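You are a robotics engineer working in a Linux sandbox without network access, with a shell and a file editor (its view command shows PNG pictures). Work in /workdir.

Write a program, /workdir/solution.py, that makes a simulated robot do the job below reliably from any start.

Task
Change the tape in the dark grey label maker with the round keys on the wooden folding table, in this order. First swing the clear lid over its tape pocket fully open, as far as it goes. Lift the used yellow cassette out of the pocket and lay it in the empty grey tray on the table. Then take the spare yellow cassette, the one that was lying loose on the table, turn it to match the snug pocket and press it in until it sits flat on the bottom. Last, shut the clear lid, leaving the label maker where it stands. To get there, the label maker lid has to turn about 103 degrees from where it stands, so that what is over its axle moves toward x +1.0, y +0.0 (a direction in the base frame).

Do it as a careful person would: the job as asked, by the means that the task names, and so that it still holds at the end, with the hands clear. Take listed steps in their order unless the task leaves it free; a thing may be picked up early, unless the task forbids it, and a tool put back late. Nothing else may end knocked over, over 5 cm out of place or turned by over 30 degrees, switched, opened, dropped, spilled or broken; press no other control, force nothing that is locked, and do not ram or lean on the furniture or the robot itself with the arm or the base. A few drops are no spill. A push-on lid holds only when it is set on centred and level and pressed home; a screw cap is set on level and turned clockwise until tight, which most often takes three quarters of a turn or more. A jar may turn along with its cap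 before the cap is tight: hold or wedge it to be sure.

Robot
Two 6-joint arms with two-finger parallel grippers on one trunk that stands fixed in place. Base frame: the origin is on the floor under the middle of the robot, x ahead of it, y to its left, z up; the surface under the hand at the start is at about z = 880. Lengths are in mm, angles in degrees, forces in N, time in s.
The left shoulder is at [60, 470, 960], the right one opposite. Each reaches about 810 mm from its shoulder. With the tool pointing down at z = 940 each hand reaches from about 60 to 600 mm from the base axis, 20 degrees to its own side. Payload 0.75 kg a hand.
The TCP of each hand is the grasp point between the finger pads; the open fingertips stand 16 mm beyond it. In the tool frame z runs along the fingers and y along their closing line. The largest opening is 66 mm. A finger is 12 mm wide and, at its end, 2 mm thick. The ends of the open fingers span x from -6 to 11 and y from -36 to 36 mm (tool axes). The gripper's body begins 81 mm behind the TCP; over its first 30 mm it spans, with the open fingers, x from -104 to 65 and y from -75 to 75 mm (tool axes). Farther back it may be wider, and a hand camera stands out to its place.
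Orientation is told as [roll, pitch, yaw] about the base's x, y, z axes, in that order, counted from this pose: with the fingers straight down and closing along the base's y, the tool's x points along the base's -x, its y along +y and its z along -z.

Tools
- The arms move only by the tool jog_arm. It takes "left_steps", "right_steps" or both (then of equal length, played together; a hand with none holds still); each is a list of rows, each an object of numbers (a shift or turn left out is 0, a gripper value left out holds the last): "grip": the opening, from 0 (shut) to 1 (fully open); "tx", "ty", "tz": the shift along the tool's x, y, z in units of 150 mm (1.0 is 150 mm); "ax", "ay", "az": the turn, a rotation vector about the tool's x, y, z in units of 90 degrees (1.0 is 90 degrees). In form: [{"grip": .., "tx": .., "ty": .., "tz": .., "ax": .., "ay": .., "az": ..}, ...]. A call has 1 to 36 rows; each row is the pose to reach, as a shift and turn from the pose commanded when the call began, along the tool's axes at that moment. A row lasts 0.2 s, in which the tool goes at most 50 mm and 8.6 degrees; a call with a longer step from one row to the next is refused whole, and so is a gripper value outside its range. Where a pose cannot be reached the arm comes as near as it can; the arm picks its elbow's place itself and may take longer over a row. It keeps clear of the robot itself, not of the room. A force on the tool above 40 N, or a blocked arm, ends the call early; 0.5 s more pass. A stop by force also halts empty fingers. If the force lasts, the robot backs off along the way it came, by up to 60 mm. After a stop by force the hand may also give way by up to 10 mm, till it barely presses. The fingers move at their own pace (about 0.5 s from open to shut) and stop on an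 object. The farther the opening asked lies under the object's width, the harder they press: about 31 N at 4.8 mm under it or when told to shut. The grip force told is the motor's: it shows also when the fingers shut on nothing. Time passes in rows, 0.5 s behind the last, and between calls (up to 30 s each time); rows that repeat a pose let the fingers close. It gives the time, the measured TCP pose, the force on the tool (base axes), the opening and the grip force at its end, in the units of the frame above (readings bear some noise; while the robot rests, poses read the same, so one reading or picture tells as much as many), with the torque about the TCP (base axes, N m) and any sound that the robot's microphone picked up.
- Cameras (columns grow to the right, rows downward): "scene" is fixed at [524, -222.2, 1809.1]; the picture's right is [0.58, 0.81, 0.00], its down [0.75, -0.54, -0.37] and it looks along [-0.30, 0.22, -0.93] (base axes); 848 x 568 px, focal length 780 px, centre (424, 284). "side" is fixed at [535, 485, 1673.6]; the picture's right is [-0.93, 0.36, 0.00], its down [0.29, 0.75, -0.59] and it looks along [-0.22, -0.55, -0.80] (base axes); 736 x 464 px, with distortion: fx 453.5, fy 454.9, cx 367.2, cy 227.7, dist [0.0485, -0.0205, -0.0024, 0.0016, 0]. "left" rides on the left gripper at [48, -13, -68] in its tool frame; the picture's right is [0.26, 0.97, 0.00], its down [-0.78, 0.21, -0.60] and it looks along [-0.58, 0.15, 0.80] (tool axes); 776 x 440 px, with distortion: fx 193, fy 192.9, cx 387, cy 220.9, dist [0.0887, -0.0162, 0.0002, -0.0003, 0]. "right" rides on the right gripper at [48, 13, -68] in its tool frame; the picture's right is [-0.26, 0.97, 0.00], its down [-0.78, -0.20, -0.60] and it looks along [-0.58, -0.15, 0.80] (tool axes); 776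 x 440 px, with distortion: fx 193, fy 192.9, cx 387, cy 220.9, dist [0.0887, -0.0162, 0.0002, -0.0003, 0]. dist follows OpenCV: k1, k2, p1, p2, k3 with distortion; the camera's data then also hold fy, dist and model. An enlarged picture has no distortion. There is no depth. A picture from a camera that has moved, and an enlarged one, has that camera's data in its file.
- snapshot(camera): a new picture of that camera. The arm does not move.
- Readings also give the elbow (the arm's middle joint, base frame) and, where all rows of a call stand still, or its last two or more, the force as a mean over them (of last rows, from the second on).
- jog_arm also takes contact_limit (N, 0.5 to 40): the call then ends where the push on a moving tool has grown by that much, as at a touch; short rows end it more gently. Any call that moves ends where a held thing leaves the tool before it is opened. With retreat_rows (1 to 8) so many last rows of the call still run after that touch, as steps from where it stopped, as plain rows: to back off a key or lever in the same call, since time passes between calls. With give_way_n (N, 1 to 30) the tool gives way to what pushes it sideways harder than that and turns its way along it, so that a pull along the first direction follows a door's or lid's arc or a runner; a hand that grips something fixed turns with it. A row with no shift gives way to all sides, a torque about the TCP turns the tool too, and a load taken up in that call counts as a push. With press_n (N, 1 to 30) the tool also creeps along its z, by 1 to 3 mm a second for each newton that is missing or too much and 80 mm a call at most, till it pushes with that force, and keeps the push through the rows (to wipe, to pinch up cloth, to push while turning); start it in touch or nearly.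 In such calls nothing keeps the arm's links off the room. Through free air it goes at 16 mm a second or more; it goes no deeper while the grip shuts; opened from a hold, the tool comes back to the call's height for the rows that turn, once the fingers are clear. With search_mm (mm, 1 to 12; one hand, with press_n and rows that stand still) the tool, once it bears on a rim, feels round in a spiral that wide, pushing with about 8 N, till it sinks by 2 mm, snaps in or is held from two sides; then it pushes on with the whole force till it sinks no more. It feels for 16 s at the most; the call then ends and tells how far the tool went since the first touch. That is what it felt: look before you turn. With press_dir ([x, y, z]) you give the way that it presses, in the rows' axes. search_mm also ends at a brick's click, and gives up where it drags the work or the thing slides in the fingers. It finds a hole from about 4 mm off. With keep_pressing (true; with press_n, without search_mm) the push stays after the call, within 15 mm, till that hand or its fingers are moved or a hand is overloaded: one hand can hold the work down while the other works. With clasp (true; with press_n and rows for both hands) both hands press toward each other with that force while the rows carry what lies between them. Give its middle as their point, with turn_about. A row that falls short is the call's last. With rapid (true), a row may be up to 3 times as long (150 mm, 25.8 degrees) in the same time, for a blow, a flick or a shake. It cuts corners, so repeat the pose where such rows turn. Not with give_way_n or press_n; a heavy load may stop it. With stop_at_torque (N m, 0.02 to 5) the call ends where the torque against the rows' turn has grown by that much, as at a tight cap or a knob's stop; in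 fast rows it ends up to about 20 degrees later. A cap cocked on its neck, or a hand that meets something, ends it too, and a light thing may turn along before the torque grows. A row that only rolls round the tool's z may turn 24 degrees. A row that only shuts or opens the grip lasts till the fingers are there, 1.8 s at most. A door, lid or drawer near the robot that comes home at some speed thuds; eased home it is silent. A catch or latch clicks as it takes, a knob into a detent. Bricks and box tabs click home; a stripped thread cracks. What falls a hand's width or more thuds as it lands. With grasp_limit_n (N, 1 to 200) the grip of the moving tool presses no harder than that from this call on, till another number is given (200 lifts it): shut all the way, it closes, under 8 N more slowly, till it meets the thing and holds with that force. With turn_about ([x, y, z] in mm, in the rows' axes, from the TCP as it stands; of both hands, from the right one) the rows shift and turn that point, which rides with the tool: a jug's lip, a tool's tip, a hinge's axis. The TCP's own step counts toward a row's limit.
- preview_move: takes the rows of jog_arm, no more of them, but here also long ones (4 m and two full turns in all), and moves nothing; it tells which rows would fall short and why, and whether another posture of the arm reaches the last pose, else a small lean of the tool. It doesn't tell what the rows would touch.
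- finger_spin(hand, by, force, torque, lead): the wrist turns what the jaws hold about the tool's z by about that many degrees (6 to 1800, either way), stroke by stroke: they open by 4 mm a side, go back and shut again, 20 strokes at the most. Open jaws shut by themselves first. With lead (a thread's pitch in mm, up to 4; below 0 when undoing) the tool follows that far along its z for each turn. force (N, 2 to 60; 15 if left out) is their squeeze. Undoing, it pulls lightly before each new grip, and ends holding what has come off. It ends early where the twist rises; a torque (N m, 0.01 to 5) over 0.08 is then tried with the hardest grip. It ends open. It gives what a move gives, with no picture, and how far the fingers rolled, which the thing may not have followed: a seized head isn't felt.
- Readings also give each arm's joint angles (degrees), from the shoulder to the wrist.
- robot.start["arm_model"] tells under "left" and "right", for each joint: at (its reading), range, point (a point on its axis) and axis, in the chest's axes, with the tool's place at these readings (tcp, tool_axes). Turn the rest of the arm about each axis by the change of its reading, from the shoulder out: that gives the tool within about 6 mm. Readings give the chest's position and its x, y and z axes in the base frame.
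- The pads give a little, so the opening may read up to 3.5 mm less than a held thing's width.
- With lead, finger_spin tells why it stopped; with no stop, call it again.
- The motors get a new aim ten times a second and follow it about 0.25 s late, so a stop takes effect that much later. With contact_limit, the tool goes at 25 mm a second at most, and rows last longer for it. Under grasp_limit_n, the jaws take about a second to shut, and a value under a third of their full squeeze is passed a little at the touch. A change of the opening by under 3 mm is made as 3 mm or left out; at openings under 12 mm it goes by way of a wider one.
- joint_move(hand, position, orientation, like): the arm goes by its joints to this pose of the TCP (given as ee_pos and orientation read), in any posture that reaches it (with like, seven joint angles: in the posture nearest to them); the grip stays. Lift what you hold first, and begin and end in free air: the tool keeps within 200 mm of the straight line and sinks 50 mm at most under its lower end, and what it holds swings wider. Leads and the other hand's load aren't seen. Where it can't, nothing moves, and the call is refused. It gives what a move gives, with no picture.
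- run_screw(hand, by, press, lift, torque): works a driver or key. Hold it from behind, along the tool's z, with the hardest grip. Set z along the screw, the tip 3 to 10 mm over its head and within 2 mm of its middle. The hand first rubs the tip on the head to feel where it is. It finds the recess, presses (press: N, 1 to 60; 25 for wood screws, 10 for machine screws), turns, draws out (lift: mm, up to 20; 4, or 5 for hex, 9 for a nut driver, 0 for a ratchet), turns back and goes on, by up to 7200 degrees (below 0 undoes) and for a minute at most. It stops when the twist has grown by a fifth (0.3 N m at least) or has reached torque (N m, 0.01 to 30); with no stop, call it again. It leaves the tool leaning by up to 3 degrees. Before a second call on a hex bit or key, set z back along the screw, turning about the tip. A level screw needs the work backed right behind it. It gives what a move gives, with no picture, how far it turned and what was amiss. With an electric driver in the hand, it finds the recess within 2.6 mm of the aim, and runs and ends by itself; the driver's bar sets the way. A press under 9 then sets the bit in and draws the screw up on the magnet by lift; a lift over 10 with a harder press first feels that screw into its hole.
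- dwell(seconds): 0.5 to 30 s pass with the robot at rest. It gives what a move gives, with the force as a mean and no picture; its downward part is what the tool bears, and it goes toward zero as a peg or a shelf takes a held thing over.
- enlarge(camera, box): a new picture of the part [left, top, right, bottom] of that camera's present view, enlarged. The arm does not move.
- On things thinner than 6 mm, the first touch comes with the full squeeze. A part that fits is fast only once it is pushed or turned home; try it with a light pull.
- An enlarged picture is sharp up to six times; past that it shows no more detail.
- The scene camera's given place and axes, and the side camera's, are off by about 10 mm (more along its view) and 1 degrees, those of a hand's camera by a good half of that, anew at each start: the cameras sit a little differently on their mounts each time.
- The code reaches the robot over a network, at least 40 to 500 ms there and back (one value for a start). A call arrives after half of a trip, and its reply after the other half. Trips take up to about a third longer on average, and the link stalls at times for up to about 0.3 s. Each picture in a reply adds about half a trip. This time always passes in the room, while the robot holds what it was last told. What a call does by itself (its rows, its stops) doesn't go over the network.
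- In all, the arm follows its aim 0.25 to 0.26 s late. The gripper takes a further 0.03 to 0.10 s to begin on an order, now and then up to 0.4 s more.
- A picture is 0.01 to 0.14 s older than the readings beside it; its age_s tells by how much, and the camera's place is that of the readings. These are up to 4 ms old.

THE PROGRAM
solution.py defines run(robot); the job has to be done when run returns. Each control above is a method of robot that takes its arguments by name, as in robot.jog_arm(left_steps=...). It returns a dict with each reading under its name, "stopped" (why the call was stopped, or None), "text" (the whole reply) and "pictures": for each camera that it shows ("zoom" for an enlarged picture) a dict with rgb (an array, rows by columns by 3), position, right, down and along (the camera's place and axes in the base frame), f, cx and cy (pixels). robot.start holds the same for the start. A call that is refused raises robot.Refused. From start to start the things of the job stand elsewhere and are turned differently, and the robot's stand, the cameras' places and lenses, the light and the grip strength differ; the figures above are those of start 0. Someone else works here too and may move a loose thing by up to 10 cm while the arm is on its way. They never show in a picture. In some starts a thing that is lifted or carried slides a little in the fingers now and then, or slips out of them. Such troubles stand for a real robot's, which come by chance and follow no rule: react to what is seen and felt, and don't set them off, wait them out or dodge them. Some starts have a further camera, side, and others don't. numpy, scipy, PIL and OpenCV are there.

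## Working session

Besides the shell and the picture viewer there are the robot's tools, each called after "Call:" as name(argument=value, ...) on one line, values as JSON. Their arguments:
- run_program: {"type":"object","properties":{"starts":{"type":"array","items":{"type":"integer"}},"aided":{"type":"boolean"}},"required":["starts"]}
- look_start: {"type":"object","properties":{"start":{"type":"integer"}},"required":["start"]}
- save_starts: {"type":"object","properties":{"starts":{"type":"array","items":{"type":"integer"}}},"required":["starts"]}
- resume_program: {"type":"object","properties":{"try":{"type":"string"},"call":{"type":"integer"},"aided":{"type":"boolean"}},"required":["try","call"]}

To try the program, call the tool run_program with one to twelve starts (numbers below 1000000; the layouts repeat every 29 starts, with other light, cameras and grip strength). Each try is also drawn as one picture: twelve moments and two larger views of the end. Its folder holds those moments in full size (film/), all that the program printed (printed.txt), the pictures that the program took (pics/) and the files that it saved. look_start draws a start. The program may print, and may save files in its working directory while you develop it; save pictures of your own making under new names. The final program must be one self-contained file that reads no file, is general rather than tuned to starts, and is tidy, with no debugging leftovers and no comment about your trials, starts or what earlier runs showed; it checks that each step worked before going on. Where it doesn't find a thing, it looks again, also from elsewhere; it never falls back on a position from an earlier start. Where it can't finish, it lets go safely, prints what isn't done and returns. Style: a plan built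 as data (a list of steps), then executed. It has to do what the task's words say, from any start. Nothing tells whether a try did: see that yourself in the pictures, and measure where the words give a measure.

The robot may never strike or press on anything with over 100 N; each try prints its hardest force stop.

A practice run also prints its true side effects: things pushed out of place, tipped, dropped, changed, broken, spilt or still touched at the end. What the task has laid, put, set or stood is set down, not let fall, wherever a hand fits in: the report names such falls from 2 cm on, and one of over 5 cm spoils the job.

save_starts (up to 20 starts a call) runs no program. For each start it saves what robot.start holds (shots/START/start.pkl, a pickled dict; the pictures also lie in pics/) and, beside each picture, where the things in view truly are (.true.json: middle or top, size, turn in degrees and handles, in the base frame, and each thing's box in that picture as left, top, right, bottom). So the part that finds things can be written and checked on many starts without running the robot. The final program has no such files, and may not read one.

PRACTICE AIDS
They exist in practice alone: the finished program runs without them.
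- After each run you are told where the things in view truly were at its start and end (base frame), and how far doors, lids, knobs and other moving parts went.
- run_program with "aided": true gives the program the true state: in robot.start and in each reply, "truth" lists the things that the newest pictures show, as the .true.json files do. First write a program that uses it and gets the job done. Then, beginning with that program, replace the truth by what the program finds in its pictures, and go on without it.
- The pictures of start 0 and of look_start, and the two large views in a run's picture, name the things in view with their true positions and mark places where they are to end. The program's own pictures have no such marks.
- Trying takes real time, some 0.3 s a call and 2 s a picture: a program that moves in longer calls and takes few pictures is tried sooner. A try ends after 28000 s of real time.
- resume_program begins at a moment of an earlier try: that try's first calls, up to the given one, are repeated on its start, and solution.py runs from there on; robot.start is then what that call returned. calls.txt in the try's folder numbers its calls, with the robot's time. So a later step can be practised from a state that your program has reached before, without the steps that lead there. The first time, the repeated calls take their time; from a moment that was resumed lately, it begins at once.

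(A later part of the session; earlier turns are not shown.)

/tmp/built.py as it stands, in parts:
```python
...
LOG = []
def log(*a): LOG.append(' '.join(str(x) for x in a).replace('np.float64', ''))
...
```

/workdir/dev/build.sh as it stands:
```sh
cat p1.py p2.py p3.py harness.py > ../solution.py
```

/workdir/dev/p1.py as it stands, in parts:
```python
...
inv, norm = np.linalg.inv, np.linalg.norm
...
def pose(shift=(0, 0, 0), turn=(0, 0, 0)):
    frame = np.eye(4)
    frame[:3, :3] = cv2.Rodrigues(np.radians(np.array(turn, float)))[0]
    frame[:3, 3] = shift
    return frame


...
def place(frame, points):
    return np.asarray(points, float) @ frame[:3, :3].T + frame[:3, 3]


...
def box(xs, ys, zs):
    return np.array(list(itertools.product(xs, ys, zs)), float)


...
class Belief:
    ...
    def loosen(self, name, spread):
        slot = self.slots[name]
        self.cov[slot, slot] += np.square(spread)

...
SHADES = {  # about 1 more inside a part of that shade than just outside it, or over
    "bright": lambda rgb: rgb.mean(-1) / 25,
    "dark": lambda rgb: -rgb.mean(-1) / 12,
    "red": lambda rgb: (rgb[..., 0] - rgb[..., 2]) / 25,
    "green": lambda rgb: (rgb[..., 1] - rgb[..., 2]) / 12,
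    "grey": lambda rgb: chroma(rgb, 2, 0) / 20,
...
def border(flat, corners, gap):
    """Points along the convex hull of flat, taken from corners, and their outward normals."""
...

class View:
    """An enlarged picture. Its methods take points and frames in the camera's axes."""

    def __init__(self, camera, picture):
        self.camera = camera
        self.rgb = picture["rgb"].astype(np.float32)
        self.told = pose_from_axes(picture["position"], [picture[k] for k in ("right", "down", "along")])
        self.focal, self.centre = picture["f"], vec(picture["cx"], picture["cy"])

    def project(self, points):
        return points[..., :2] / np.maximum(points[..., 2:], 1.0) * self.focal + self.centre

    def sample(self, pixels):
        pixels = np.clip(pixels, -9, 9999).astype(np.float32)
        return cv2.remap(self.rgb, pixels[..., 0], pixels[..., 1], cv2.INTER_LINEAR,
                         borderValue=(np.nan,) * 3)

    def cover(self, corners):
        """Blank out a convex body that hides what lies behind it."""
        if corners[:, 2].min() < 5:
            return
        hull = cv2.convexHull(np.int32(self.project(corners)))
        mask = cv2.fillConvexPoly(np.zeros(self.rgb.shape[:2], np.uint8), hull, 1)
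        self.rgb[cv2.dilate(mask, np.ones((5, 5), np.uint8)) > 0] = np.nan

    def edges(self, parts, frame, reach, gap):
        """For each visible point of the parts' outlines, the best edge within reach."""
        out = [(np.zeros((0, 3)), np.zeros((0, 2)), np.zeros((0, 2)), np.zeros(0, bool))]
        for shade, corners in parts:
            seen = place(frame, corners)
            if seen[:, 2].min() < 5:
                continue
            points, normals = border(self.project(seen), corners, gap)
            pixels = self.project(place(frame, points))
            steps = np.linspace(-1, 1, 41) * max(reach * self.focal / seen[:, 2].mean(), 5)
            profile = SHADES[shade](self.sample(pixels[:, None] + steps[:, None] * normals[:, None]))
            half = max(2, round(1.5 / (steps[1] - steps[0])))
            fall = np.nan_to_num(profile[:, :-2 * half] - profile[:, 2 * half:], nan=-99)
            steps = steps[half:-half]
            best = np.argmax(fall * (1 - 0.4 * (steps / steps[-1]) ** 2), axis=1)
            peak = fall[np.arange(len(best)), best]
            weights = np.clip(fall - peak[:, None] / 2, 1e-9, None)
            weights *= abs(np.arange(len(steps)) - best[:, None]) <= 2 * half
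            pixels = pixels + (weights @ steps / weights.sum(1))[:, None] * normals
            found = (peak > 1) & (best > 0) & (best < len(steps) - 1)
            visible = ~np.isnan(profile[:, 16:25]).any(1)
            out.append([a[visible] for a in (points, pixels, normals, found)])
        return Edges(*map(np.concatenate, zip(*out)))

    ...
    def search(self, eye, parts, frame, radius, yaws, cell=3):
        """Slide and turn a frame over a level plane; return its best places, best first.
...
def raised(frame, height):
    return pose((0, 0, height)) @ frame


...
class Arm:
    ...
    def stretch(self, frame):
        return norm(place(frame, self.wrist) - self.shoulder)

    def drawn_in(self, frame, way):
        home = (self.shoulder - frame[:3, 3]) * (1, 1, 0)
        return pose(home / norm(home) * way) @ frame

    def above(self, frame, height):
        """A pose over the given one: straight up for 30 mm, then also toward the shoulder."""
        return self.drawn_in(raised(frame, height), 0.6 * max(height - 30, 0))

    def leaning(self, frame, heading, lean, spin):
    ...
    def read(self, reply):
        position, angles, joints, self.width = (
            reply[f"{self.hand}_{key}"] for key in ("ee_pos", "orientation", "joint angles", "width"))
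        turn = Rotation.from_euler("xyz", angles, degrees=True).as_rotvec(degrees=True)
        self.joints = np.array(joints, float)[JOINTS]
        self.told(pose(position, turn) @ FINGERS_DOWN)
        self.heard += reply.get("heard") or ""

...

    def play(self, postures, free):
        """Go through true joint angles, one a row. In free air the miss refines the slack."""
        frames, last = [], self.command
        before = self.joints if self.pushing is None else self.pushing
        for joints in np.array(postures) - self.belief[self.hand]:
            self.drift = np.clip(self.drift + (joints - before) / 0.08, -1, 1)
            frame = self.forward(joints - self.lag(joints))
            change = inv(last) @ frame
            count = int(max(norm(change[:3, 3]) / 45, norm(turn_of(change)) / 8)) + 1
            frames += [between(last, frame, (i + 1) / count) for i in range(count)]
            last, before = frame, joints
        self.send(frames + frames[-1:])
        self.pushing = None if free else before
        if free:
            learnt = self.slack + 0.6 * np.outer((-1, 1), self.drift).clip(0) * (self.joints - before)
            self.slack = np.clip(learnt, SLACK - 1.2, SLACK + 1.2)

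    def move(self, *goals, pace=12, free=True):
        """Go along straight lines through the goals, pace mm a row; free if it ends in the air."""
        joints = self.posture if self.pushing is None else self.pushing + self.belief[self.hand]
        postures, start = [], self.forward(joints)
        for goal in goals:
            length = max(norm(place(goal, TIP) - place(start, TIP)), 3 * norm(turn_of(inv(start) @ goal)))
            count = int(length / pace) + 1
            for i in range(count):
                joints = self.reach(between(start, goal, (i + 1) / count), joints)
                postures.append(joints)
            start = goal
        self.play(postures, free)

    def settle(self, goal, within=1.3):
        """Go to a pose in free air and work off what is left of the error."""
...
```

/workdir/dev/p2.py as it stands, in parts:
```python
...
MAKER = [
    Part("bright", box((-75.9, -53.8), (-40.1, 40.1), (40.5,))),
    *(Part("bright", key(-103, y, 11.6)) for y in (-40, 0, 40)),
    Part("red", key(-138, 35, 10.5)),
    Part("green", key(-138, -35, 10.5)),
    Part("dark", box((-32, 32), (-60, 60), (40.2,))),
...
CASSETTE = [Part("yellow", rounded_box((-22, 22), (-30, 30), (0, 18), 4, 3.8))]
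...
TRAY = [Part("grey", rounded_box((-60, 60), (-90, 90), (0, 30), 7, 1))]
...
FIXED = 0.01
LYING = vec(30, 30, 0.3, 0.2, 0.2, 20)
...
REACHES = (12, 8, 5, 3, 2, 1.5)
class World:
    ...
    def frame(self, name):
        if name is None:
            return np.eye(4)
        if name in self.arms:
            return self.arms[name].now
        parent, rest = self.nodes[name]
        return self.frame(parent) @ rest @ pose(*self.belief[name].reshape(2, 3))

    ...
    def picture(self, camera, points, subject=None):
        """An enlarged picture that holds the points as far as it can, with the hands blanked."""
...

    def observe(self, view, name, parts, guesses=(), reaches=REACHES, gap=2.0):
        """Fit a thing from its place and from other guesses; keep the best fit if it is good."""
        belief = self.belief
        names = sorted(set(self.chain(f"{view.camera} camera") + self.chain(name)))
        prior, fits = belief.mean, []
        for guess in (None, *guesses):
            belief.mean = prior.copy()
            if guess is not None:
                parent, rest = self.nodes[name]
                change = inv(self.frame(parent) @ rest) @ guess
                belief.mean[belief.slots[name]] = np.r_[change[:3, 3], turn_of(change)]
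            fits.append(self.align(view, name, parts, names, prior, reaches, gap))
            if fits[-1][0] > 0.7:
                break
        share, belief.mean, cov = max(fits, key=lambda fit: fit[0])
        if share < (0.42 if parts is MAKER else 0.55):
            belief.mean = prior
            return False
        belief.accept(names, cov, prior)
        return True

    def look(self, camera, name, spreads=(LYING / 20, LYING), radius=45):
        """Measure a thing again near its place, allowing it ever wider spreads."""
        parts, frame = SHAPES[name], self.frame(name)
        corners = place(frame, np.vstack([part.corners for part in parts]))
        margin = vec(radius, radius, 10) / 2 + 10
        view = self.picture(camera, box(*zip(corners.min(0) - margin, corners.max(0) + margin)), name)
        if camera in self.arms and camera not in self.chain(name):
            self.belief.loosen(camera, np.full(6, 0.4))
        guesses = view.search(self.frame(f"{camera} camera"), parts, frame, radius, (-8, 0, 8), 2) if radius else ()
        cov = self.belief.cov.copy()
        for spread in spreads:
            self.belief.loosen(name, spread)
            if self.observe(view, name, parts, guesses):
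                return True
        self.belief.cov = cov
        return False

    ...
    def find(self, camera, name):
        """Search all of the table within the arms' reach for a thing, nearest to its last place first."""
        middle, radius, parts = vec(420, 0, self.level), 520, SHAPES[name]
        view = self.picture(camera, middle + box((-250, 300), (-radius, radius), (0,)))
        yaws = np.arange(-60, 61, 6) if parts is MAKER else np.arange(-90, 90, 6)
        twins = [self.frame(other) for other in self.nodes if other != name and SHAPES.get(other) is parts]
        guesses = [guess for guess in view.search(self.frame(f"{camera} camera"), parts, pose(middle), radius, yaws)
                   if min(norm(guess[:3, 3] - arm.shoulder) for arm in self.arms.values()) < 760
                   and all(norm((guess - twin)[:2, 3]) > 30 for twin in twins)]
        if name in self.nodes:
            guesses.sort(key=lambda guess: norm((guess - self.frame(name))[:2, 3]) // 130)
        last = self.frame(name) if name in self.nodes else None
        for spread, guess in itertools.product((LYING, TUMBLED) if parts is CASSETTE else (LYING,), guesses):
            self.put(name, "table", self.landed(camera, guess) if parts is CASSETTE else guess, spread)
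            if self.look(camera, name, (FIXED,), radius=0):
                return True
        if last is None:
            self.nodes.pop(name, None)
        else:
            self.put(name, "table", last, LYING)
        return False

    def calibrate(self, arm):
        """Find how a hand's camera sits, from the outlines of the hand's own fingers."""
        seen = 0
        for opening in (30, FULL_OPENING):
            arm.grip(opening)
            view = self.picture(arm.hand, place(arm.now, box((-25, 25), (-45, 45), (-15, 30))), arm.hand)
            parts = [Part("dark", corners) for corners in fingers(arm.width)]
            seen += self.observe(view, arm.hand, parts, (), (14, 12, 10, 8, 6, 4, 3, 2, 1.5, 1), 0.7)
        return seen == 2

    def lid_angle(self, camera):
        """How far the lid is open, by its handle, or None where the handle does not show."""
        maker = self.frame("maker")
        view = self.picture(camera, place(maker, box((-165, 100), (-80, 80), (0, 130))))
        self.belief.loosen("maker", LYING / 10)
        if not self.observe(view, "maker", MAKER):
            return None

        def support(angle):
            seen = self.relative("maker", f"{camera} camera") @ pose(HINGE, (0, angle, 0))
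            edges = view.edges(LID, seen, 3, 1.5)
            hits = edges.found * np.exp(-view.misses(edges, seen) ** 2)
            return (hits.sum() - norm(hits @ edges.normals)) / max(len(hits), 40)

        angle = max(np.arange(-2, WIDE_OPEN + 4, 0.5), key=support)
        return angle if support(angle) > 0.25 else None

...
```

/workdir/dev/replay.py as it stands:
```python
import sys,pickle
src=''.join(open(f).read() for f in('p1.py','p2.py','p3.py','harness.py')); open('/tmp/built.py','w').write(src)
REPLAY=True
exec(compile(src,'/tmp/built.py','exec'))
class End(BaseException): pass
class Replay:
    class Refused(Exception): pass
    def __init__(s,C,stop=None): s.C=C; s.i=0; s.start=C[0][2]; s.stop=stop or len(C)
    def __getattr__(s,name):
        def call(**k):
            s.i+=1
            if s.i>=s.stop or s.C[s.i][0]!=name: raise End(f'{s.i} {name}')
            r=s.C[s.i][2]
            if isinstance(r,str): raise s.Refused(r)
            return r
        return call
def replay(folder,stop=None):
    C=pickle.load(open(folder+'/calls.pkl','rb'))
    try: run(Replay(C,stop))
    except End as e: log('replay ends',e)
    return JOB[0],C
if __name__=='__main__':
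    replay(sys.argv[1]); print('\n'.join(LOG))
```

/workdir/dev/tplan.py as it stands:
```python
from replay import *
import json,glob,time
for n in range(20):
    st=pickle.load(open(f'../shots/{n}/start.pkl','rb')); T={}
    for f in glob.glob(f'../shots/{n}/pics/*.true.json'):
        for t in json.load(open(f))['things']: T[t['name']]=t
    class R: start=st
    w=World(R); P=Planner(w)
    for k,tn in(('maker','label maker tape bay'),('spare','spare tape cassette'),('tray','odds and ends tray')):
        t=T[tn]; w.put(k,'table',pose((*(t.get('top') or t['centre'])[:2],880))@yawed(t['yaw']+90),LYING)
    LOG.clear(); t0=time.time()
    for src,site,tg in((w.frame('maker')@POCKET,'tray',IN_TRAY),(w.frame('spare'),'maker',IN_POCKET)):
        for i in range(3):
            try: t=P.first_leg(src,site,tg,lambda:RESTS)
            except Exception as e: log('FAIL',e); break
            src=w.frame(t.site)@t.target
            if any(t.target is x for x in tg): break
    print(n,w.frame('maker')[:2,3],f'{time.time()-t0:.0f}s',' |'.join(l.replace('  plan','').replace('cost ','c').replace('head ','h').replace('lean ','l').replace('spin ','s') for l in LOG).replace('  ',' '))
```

View /tmp/a.png

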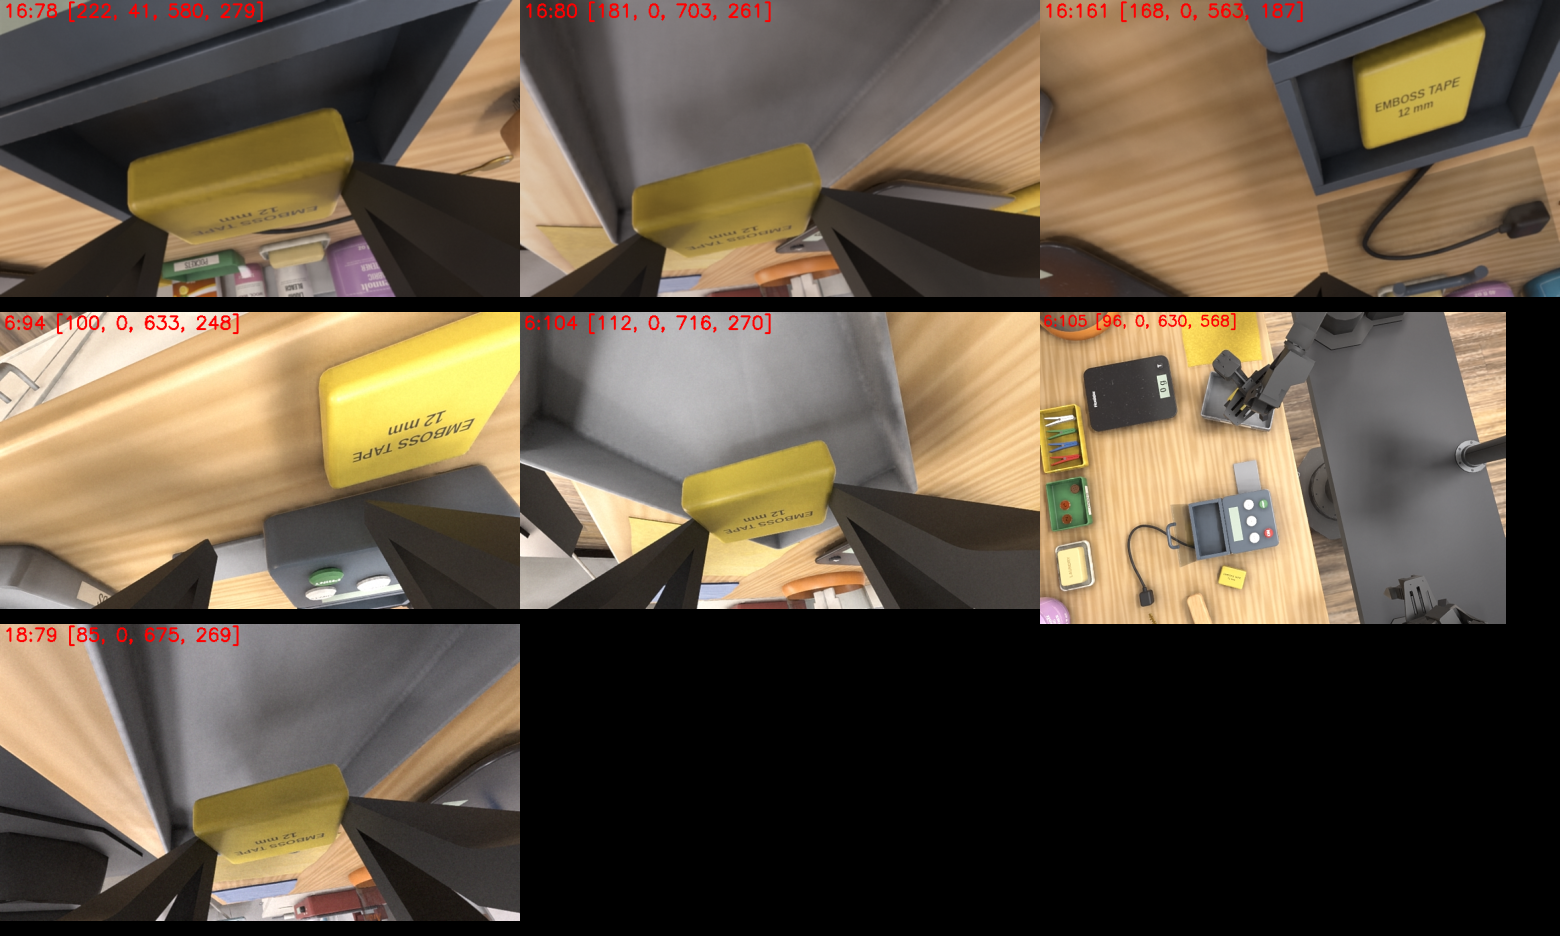

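```bash
cd /workdir/dev; python - <<'E'
import re
for l in open('../runs/014_start16/log.txt'):
    m=re.search(r'F\[(.*?)\]',l)
    if m and sum(float(x)**2 for x in m.group(1).split())**.5>31: print(l[:95].rstrip())
E
python - <<'E'
s=open('p1.py').read()
s=s.replace('''class View:
''','''def in_front(corners, depth=5):
    """The corners of that part of a convex body which lies before the camera."""
    front, back = corners[corners[:, 2] >= depth], corners[corners[:, 2] < depth, None]
    cuts = front + (back - front) * (front[:, 2:] - depth) / (front[:, 2:] - back[..., 2:])
    return np.vstack([front, cuts.reshape(-1, 3)])


class View:
''')
s=s.replace('''        if corners[:, 2].min() < 5:
            return
        hull = cv2.convexHull(np.int32(self.project(corners)))
''','''        if corners[:, 2].max() < 6:
            return
        hull = cv2.convexHull(np.int32(self.project(in_front(corners))))
''')
a=s.index('            seen = place(frame, corners)\n            if seen[:, 2].min() < 5:'); b=s.index('            found = (peak > 1)')
s=s[:a]+'''            seen = in_front(place(frame, corners))
            if len(seen) < 4:
                continue
            points, normals = border(self.project(seen), seen, gap)
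            pixels = self.project(points)
            strides = normals * np.maximum(reach * self.focal / points[:, 2:], 5)
            steps = np.linspace(-1, 1, 41)
            profile = SHADES[shade](self.sample(pixels[:, None] + steps[:, None] * strides[:, None]))
            half = max(2, round(30 / np.median(norm(strides, axis=1))))
            fall = np.nan_to_num(profile[:, :-2 * half] - profile[:, 2 * half:], nan=-99)
            steps = steps[half:-half]
            best = np.argmax(fall * (1 - 0.4 * (steps / steps[-1]) ** 2), axis=1)
            peak = fall[np.arange(len(best)), best]
            weights = np.clip(fall - peak[:, None] / 2, 1e-9, None)
            weights *= abs(np.arange(len(steps)) - best[:, None]) <= 2 * half
            pixels = pixels + (weights @ steps / weights.sum(1))[:, None] * strides
'''+s[b:]
s=s.replace("out.append([a[visible] for a in (points, pixels, normals, found)])","out.append([a[visible] for a in (place(inv(frame), points), pixels, normals, found)])")
s=s.replace("            if len(seen) < 4:\n                continue\n","            if len(seen) < 4 or np.ptp(seen, axis=0).max() < gap:\n                continue\n")
s=s.replace('''        """A pose over the given one: straight up for 30 mm, then also toward the shoulder."""
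        return self.drawn_in(raised(frame, height), 0.6 * max(height - 30, 0))
''','''        """A pose over the given one: straight up for 30 mm, then also back and toward the shoulder."""
        way = max(height - 30, 0)
        return self.drawn_in(pose((*(-0.8 * way * frame[:2, 2]), height)) @ frame, 0.35 * way)
''')
open('p1.py','w').write(s)
s=open('p2.py').read()
s=s.replace('''def observe(self, view, name, parts, guesses=(), reaches=REACHES, gap=2.0):''','''def observe(self, view, name, parts, guesses=(), least=0.45, reaches=REACHES, gap=2.0):''')
s=s.replace("        if share < (0.42 if parts is MAKER else 0.55):","        if share < least:")
s=s.replace("parts, (), (14, 12,","parts, (), 0.5, (14, 12,")
s=s.replace("def look(self, camera, name, spreads=(LYING / 20, LYING), radius=45):","def look(self, camera, name, spreads=(LYING / 20, LYING), radius=45, least=0.45):")
s=s.replace("if self.observe(view, name, parts, guesses):","if self.observe(view, name, parts, guesses, max(least, 0.7 * (parts is TRAY))):")
s=s.replace("self.look(camera, name, (FIXED,), radius=0)","self.look(camera, name, (FIXED,), 0, 0.62 if parts is CASSETTE else 0.5)")
s=s.replace('''        if name in self.nodes:
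            guesses.sort(key=lambda guess: norm((guess - self.frame(name))[:2, 3]) // 130)
        last = self.frame(name) if name in self.nodes else None
''','''        last = self.frame(name) if name in self.nodes else None
        if last is not None:
            guesses = [guess for guess in guesses if norm((guess - last)[:2, 3]) < 220]
''').replace("for a thing, nearest to its last place first.","for a thing, or the part round its last place.")
open('p2.py','w').write(s)
E
cat > reobs.py <<'E'
# replay a run with the present vision code but the recorded decisions unknown: stops where the calls diverge
from replay import *
replay(sys.argv[1]); print('\n'.join(l[:110] for l in LOG if ('obs' in l and int(l.split()[0])>=int(sys.argv[2])) or 'replay' in l))
E
for a in "16 76" "6 92" "18 77" "10 100"; do set -- $a; python reobs.py ../runs/014_start$1 $2 | head -12; done
```

```text
40 move l [-16.7  -2.7  82.6] e[-1.9  2.2 -2.2] w7.4 F[-26.  21.  -1.] other[ 2.  1. 19.]  | li
41 move l [-5.6 -3.4 95.5] e[-1.4  1.5 -0.3] w7.4 F[-25.  20.  -2.] other[ 2.  1. 18.]  | lid 3
42 move l [  8.   -3.  104.5] e[-0.4  1.9  0.1] w7.4 F[-26.  20.  -4.] other[ 2.  1. 17.]  | li
43 move l [ 22.7  -3.  110. ] e[ 0.2  1.9 -0.1] w7.4 F[-27.  20.  -4.] other[ 2.  0. 17.]  | li
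46 move l [ 21.5  17.9 135.5] e[ 0.9 -0.4  4.1] w18.2 F[ 26. -18.   4.] other[ 2.  0. 18.]  | l
67 move r [-1.1 -2.1 52.6] e[-0.1 -1.5 -2.9] w65.8 F[-18. -25.  -4.]
72 move r [-3.5  2.4 41.1] e[-3.1  2.3  1.6] w65.8 F[-18. -26.  -4.]
77 move r [-0.3  1.2 55.3] e[ 0.2  1.2 -0.2] w59.0 F[-18. -27.  -5.]  | lid 105 bay [511,0,896]
86 move r [ 1.6  0.2 64.5] e[2.2 0.2 1. ] w59.0 F[-18. -28.  -6.]  | lid 105 bay [511,0,896] -9
88 move r [ 0.1 -0.7 54. ] e[ 0.1 -0.7  0.1] w59.0 F[22. 31.  2.]  | lid 105 bay [511,0,896] -9
95 move r [-24.2 -22.4 136.5] e[ 0.1 -0.2  1.7] w65.9 F[20. 28.  6.]
106 move r [ 1.   2.5 40.9] e[-0.2 -0.6  1.4] w65.9 F[22. 30.  2.]
107 move r [ 1.   3.2 39.9] e[-0.2  0.2  0.4] w65.9 F[21. 31.  3.]
108 move r [ 0.9  3.1 25.4] e[-0.3 -0.   1.9] w65.9 F[17. 27. -1.]
109 grip r [ 1.   3.1 25.6]  w59.0 F[20. 29.  0.]
110 move r [ 2.4  3.6 57.9] e[1.3 0.5 2.5] w59.0 F[-18. -27.  -6.]  | lid 105 bay [511,0,896] -
147 move l [ 1.2  1.  51.3] e[0.5 1.  0.3] w59.0 F[ 22. -30.   3.]  | lid 105 bay [511,0,896] -
154 move l [-2.5 -2.3 50.8] e[-3.1 -2.4 -2.1] w65.9 F[-19.  27.  -6.]
155 move l [-23.6  21.7 135.2] e[1.5 0.5 0.6] w65.9 F[ 20. -30.   9.]
78   obs right used OK 0.54 [508.8   1.  926. ] 0.2 t0.6 hold [0.4 0.  2.1] [-0.1 -0.3  0. ]
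80   obs right tray OK 0.97 [ 414.3 -285.8  880.1] 2.0 t0.1 
81   obs right used NO 0.00 [ 411.  -285.7  921.7] -57.7 t0.4 hold [0.4 0.  2.1] [-0.1 -0.4  0. ]
81   obs right used NO 0.00 [ 411.  -285.7  921.7] -57.7 t0.4 hold [0.4 0.  2.1] [-0.1 -0.4  0. ]
replay ends 82 jog_arm
93   obs right maker OK 0.69,0.69,0.69,0.42,0.34,0.28,0.69 [505.9  46.2 882.3] -1.7 t0.1 
94   obs right used NO 0.00,0.00,0.00,0.00 [312.    3.3 882.2] -1.6 t0.1 
94   obs right used OK 0.00,0.76 [300.8  55.7 882.2] -0.1 t0.1 
102   obs right used OK 1.00 [301.1  55.7 920.7] -0.3 t1.0 hold [-0.   0.   0.8] [-0.   0.4  0.2]
104   obs right tray OK 0.95 [ 372.6 -254.4  881.8] 66.6 t0.2 
105   obs right used NO 0.00 [ 368.5 -255.6  921.8] -52.7 t0.8 hold [-0.   0.1  0.8] [-0.   0.4  0.2]
105   obs right used NO 0.00 [ 368.5 -255.6  921.8] -52.7 t0.8 hold [-0.   0.1  0.8] [-0.   0.4  0.2]
replay ends 106 jog_arm
77   obs right used OK 0.75 [459.2  -3.  926.3] -0.6 t1.8 hold [0.1 0.1 0.3] [-0.1 -1.4  0.5]
79   obs right tray OK 1.00 [ 346.1 -298.1  879.2] -15.1 t0.0 
80   obs right used NO 0.00 [ 343.3 -298.4  920.1] -75.0 t0.8 hold [0.1 0.1 0.3] [-0.1 -1.5  0.6]
80   obs right used NO 0.00 [ 343.3 -298.4  920.1] -75.0 t0.8 hold [0.1 0.1 0.3] [-0.1 -1.5  0.6]
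replay ends 81 jog_arm
100   obs right used OK 0.97 [314.8   3.9 914.4] 0.9 t0.7 hold [-0.3  0.1  1.1] [ 0.6 -0.2 -0.3]
102   obs right tray OK 0.98 [ 383.3 -223.2  881.8] 77.6 t0.3 
103   obs right used OK 0.83 [ 378.9 -225.9  922.9] -43.3 t1.2 hold [-0.4  0.3  1.2] [ 0.9 -0.4  0. ]
replay ends 107 jog_arm
```

```bash
cd /workdir/dev; python - <<'E'
s=open('p1.py').read()
s=s.replace('''    def play(self, postures, free):
        """Go through true joint angles, one a row. In free air the miss refines the slack."""
''','''    def play(self, postures, free):
        """Go through true joint angles, one a row. In free air the miss refines the slack."""
''')
s=s.replace('''        self.play(postures, free)

    def settle''','''        for last in (False, False, True):
            try:
                return self.play(postures, free)
            except Failed as stop:
                # Near full stretch the joints' friction alone can read as the force limit.
                if last or "force" not in str(stop) or self.stretch(self.now) < 565:
                    raise
                postures = postures[np.argmin(norm(postures - self.posture, axis=1)):]

    def settle''')
open('p1.py','w').write(s)
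s=open('p2.py').read()
s=s.replace('''        maker = self.frame("maker")
        view = self.picture(camera, place(maker, box((-165, 100), (-80, 80), (0, 130))))
        self.belief.loosen("maker", LYING / 10)
        if not self.observe(view, "maker", MAKER):
            return None
''','''        if not self.look(camera, "maker"):
            return None
        view = self.picture(camera, place(self.frame("maker"), box((-50, 100), (-60, 60), (40, 130))))
''')
open('p2.py','w').write(s)
E
sh build.sh; python dry.py | sed -n 7,18p; python tplan.py | cut -c1-170 | grep -E "FAIL|^(2|7|9|16|18) "
```

```text
460 -100 ['ok s542 l31 w33', 'ok s597 l11 w72', 'ok s520 l31 w47']
460 -50 ['ok s524 l31 w27', 'ok s597 l11 w64', 'ok s537 l31 w46']
460 0 ['ok s546 l31 w23', 'ok s587 l24 w70', 'ok s557 l31 w46']
460 50 ['ok s524 l31 w28', 'ok s554 l26 w64', 'ok s537 l31 w46']
460 100 ['ok s543 l31 w33', 'ok s561 l26 w72', 'ok s520 l31 w47']
460 150 ['ok s583 l25 w42', 'ok s530 l26 w67', 'ok s508 l31 w49']
510 -100 ['ok s568 l30 w38', 'ok s597 l11 w61', 'ok s565 l30 w52']
510 -50 ['ok s566 l31 w32', 'ok s597 l11 w64', 'ok s580 l25 w52']
510 0 ['ok s586 l25 w27', 'ok s602 l17 w71', 'ok s587 l19 w53']
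510 50 ['ok s566 l31 w32', 'ok s576 l26 w64', 'ok s580 l25 w52']
510 100 ['ok s568 l30 w38', 'ok s553 l26 w61', 'ok s565 l30 w52']
510 150 ['ok s603 l15 w46', 'ok s531 l26 w59', 'ok s554 l31 w53']
2 [460. 100.] 0s  left c8.0 h0 l35 s0 tray [ 0. -25.  4.] 150 | left c1.4 h180 l12 s180 maker [ 0. 0. 16.] 180
7 [460.   0.] 1s  right c4.2 h0 l31 s0 tray [0. 0. 4.] 180 | left c4.2 h180 l31 s0 maker [ 0. 0. 16.] 180
9 [460. -50.] 3s  right c1.1 h0 l31 s0 tray [0. 0. 4.] 150 | left c1.0 h0 l12 s0 maker [-195.  50.  0.] 0 | right c0.5 h0 l27 s0 maker [ 0. 0. 16.] 0
16 [510.   0.] 10s  right c11.1 h0 l35 s0 tray [0. 0. 4.] -60 | left c12.0 h180 l35 s0 maker [ 0. 0. 16.] 180
18 [460.   0.] 1s  right c4.2 h0 l31 s0 tray [0. 0. 4.] 120 | left c6.6 h180 l31 s0 maker [ 0. 0. 16.] 180
```

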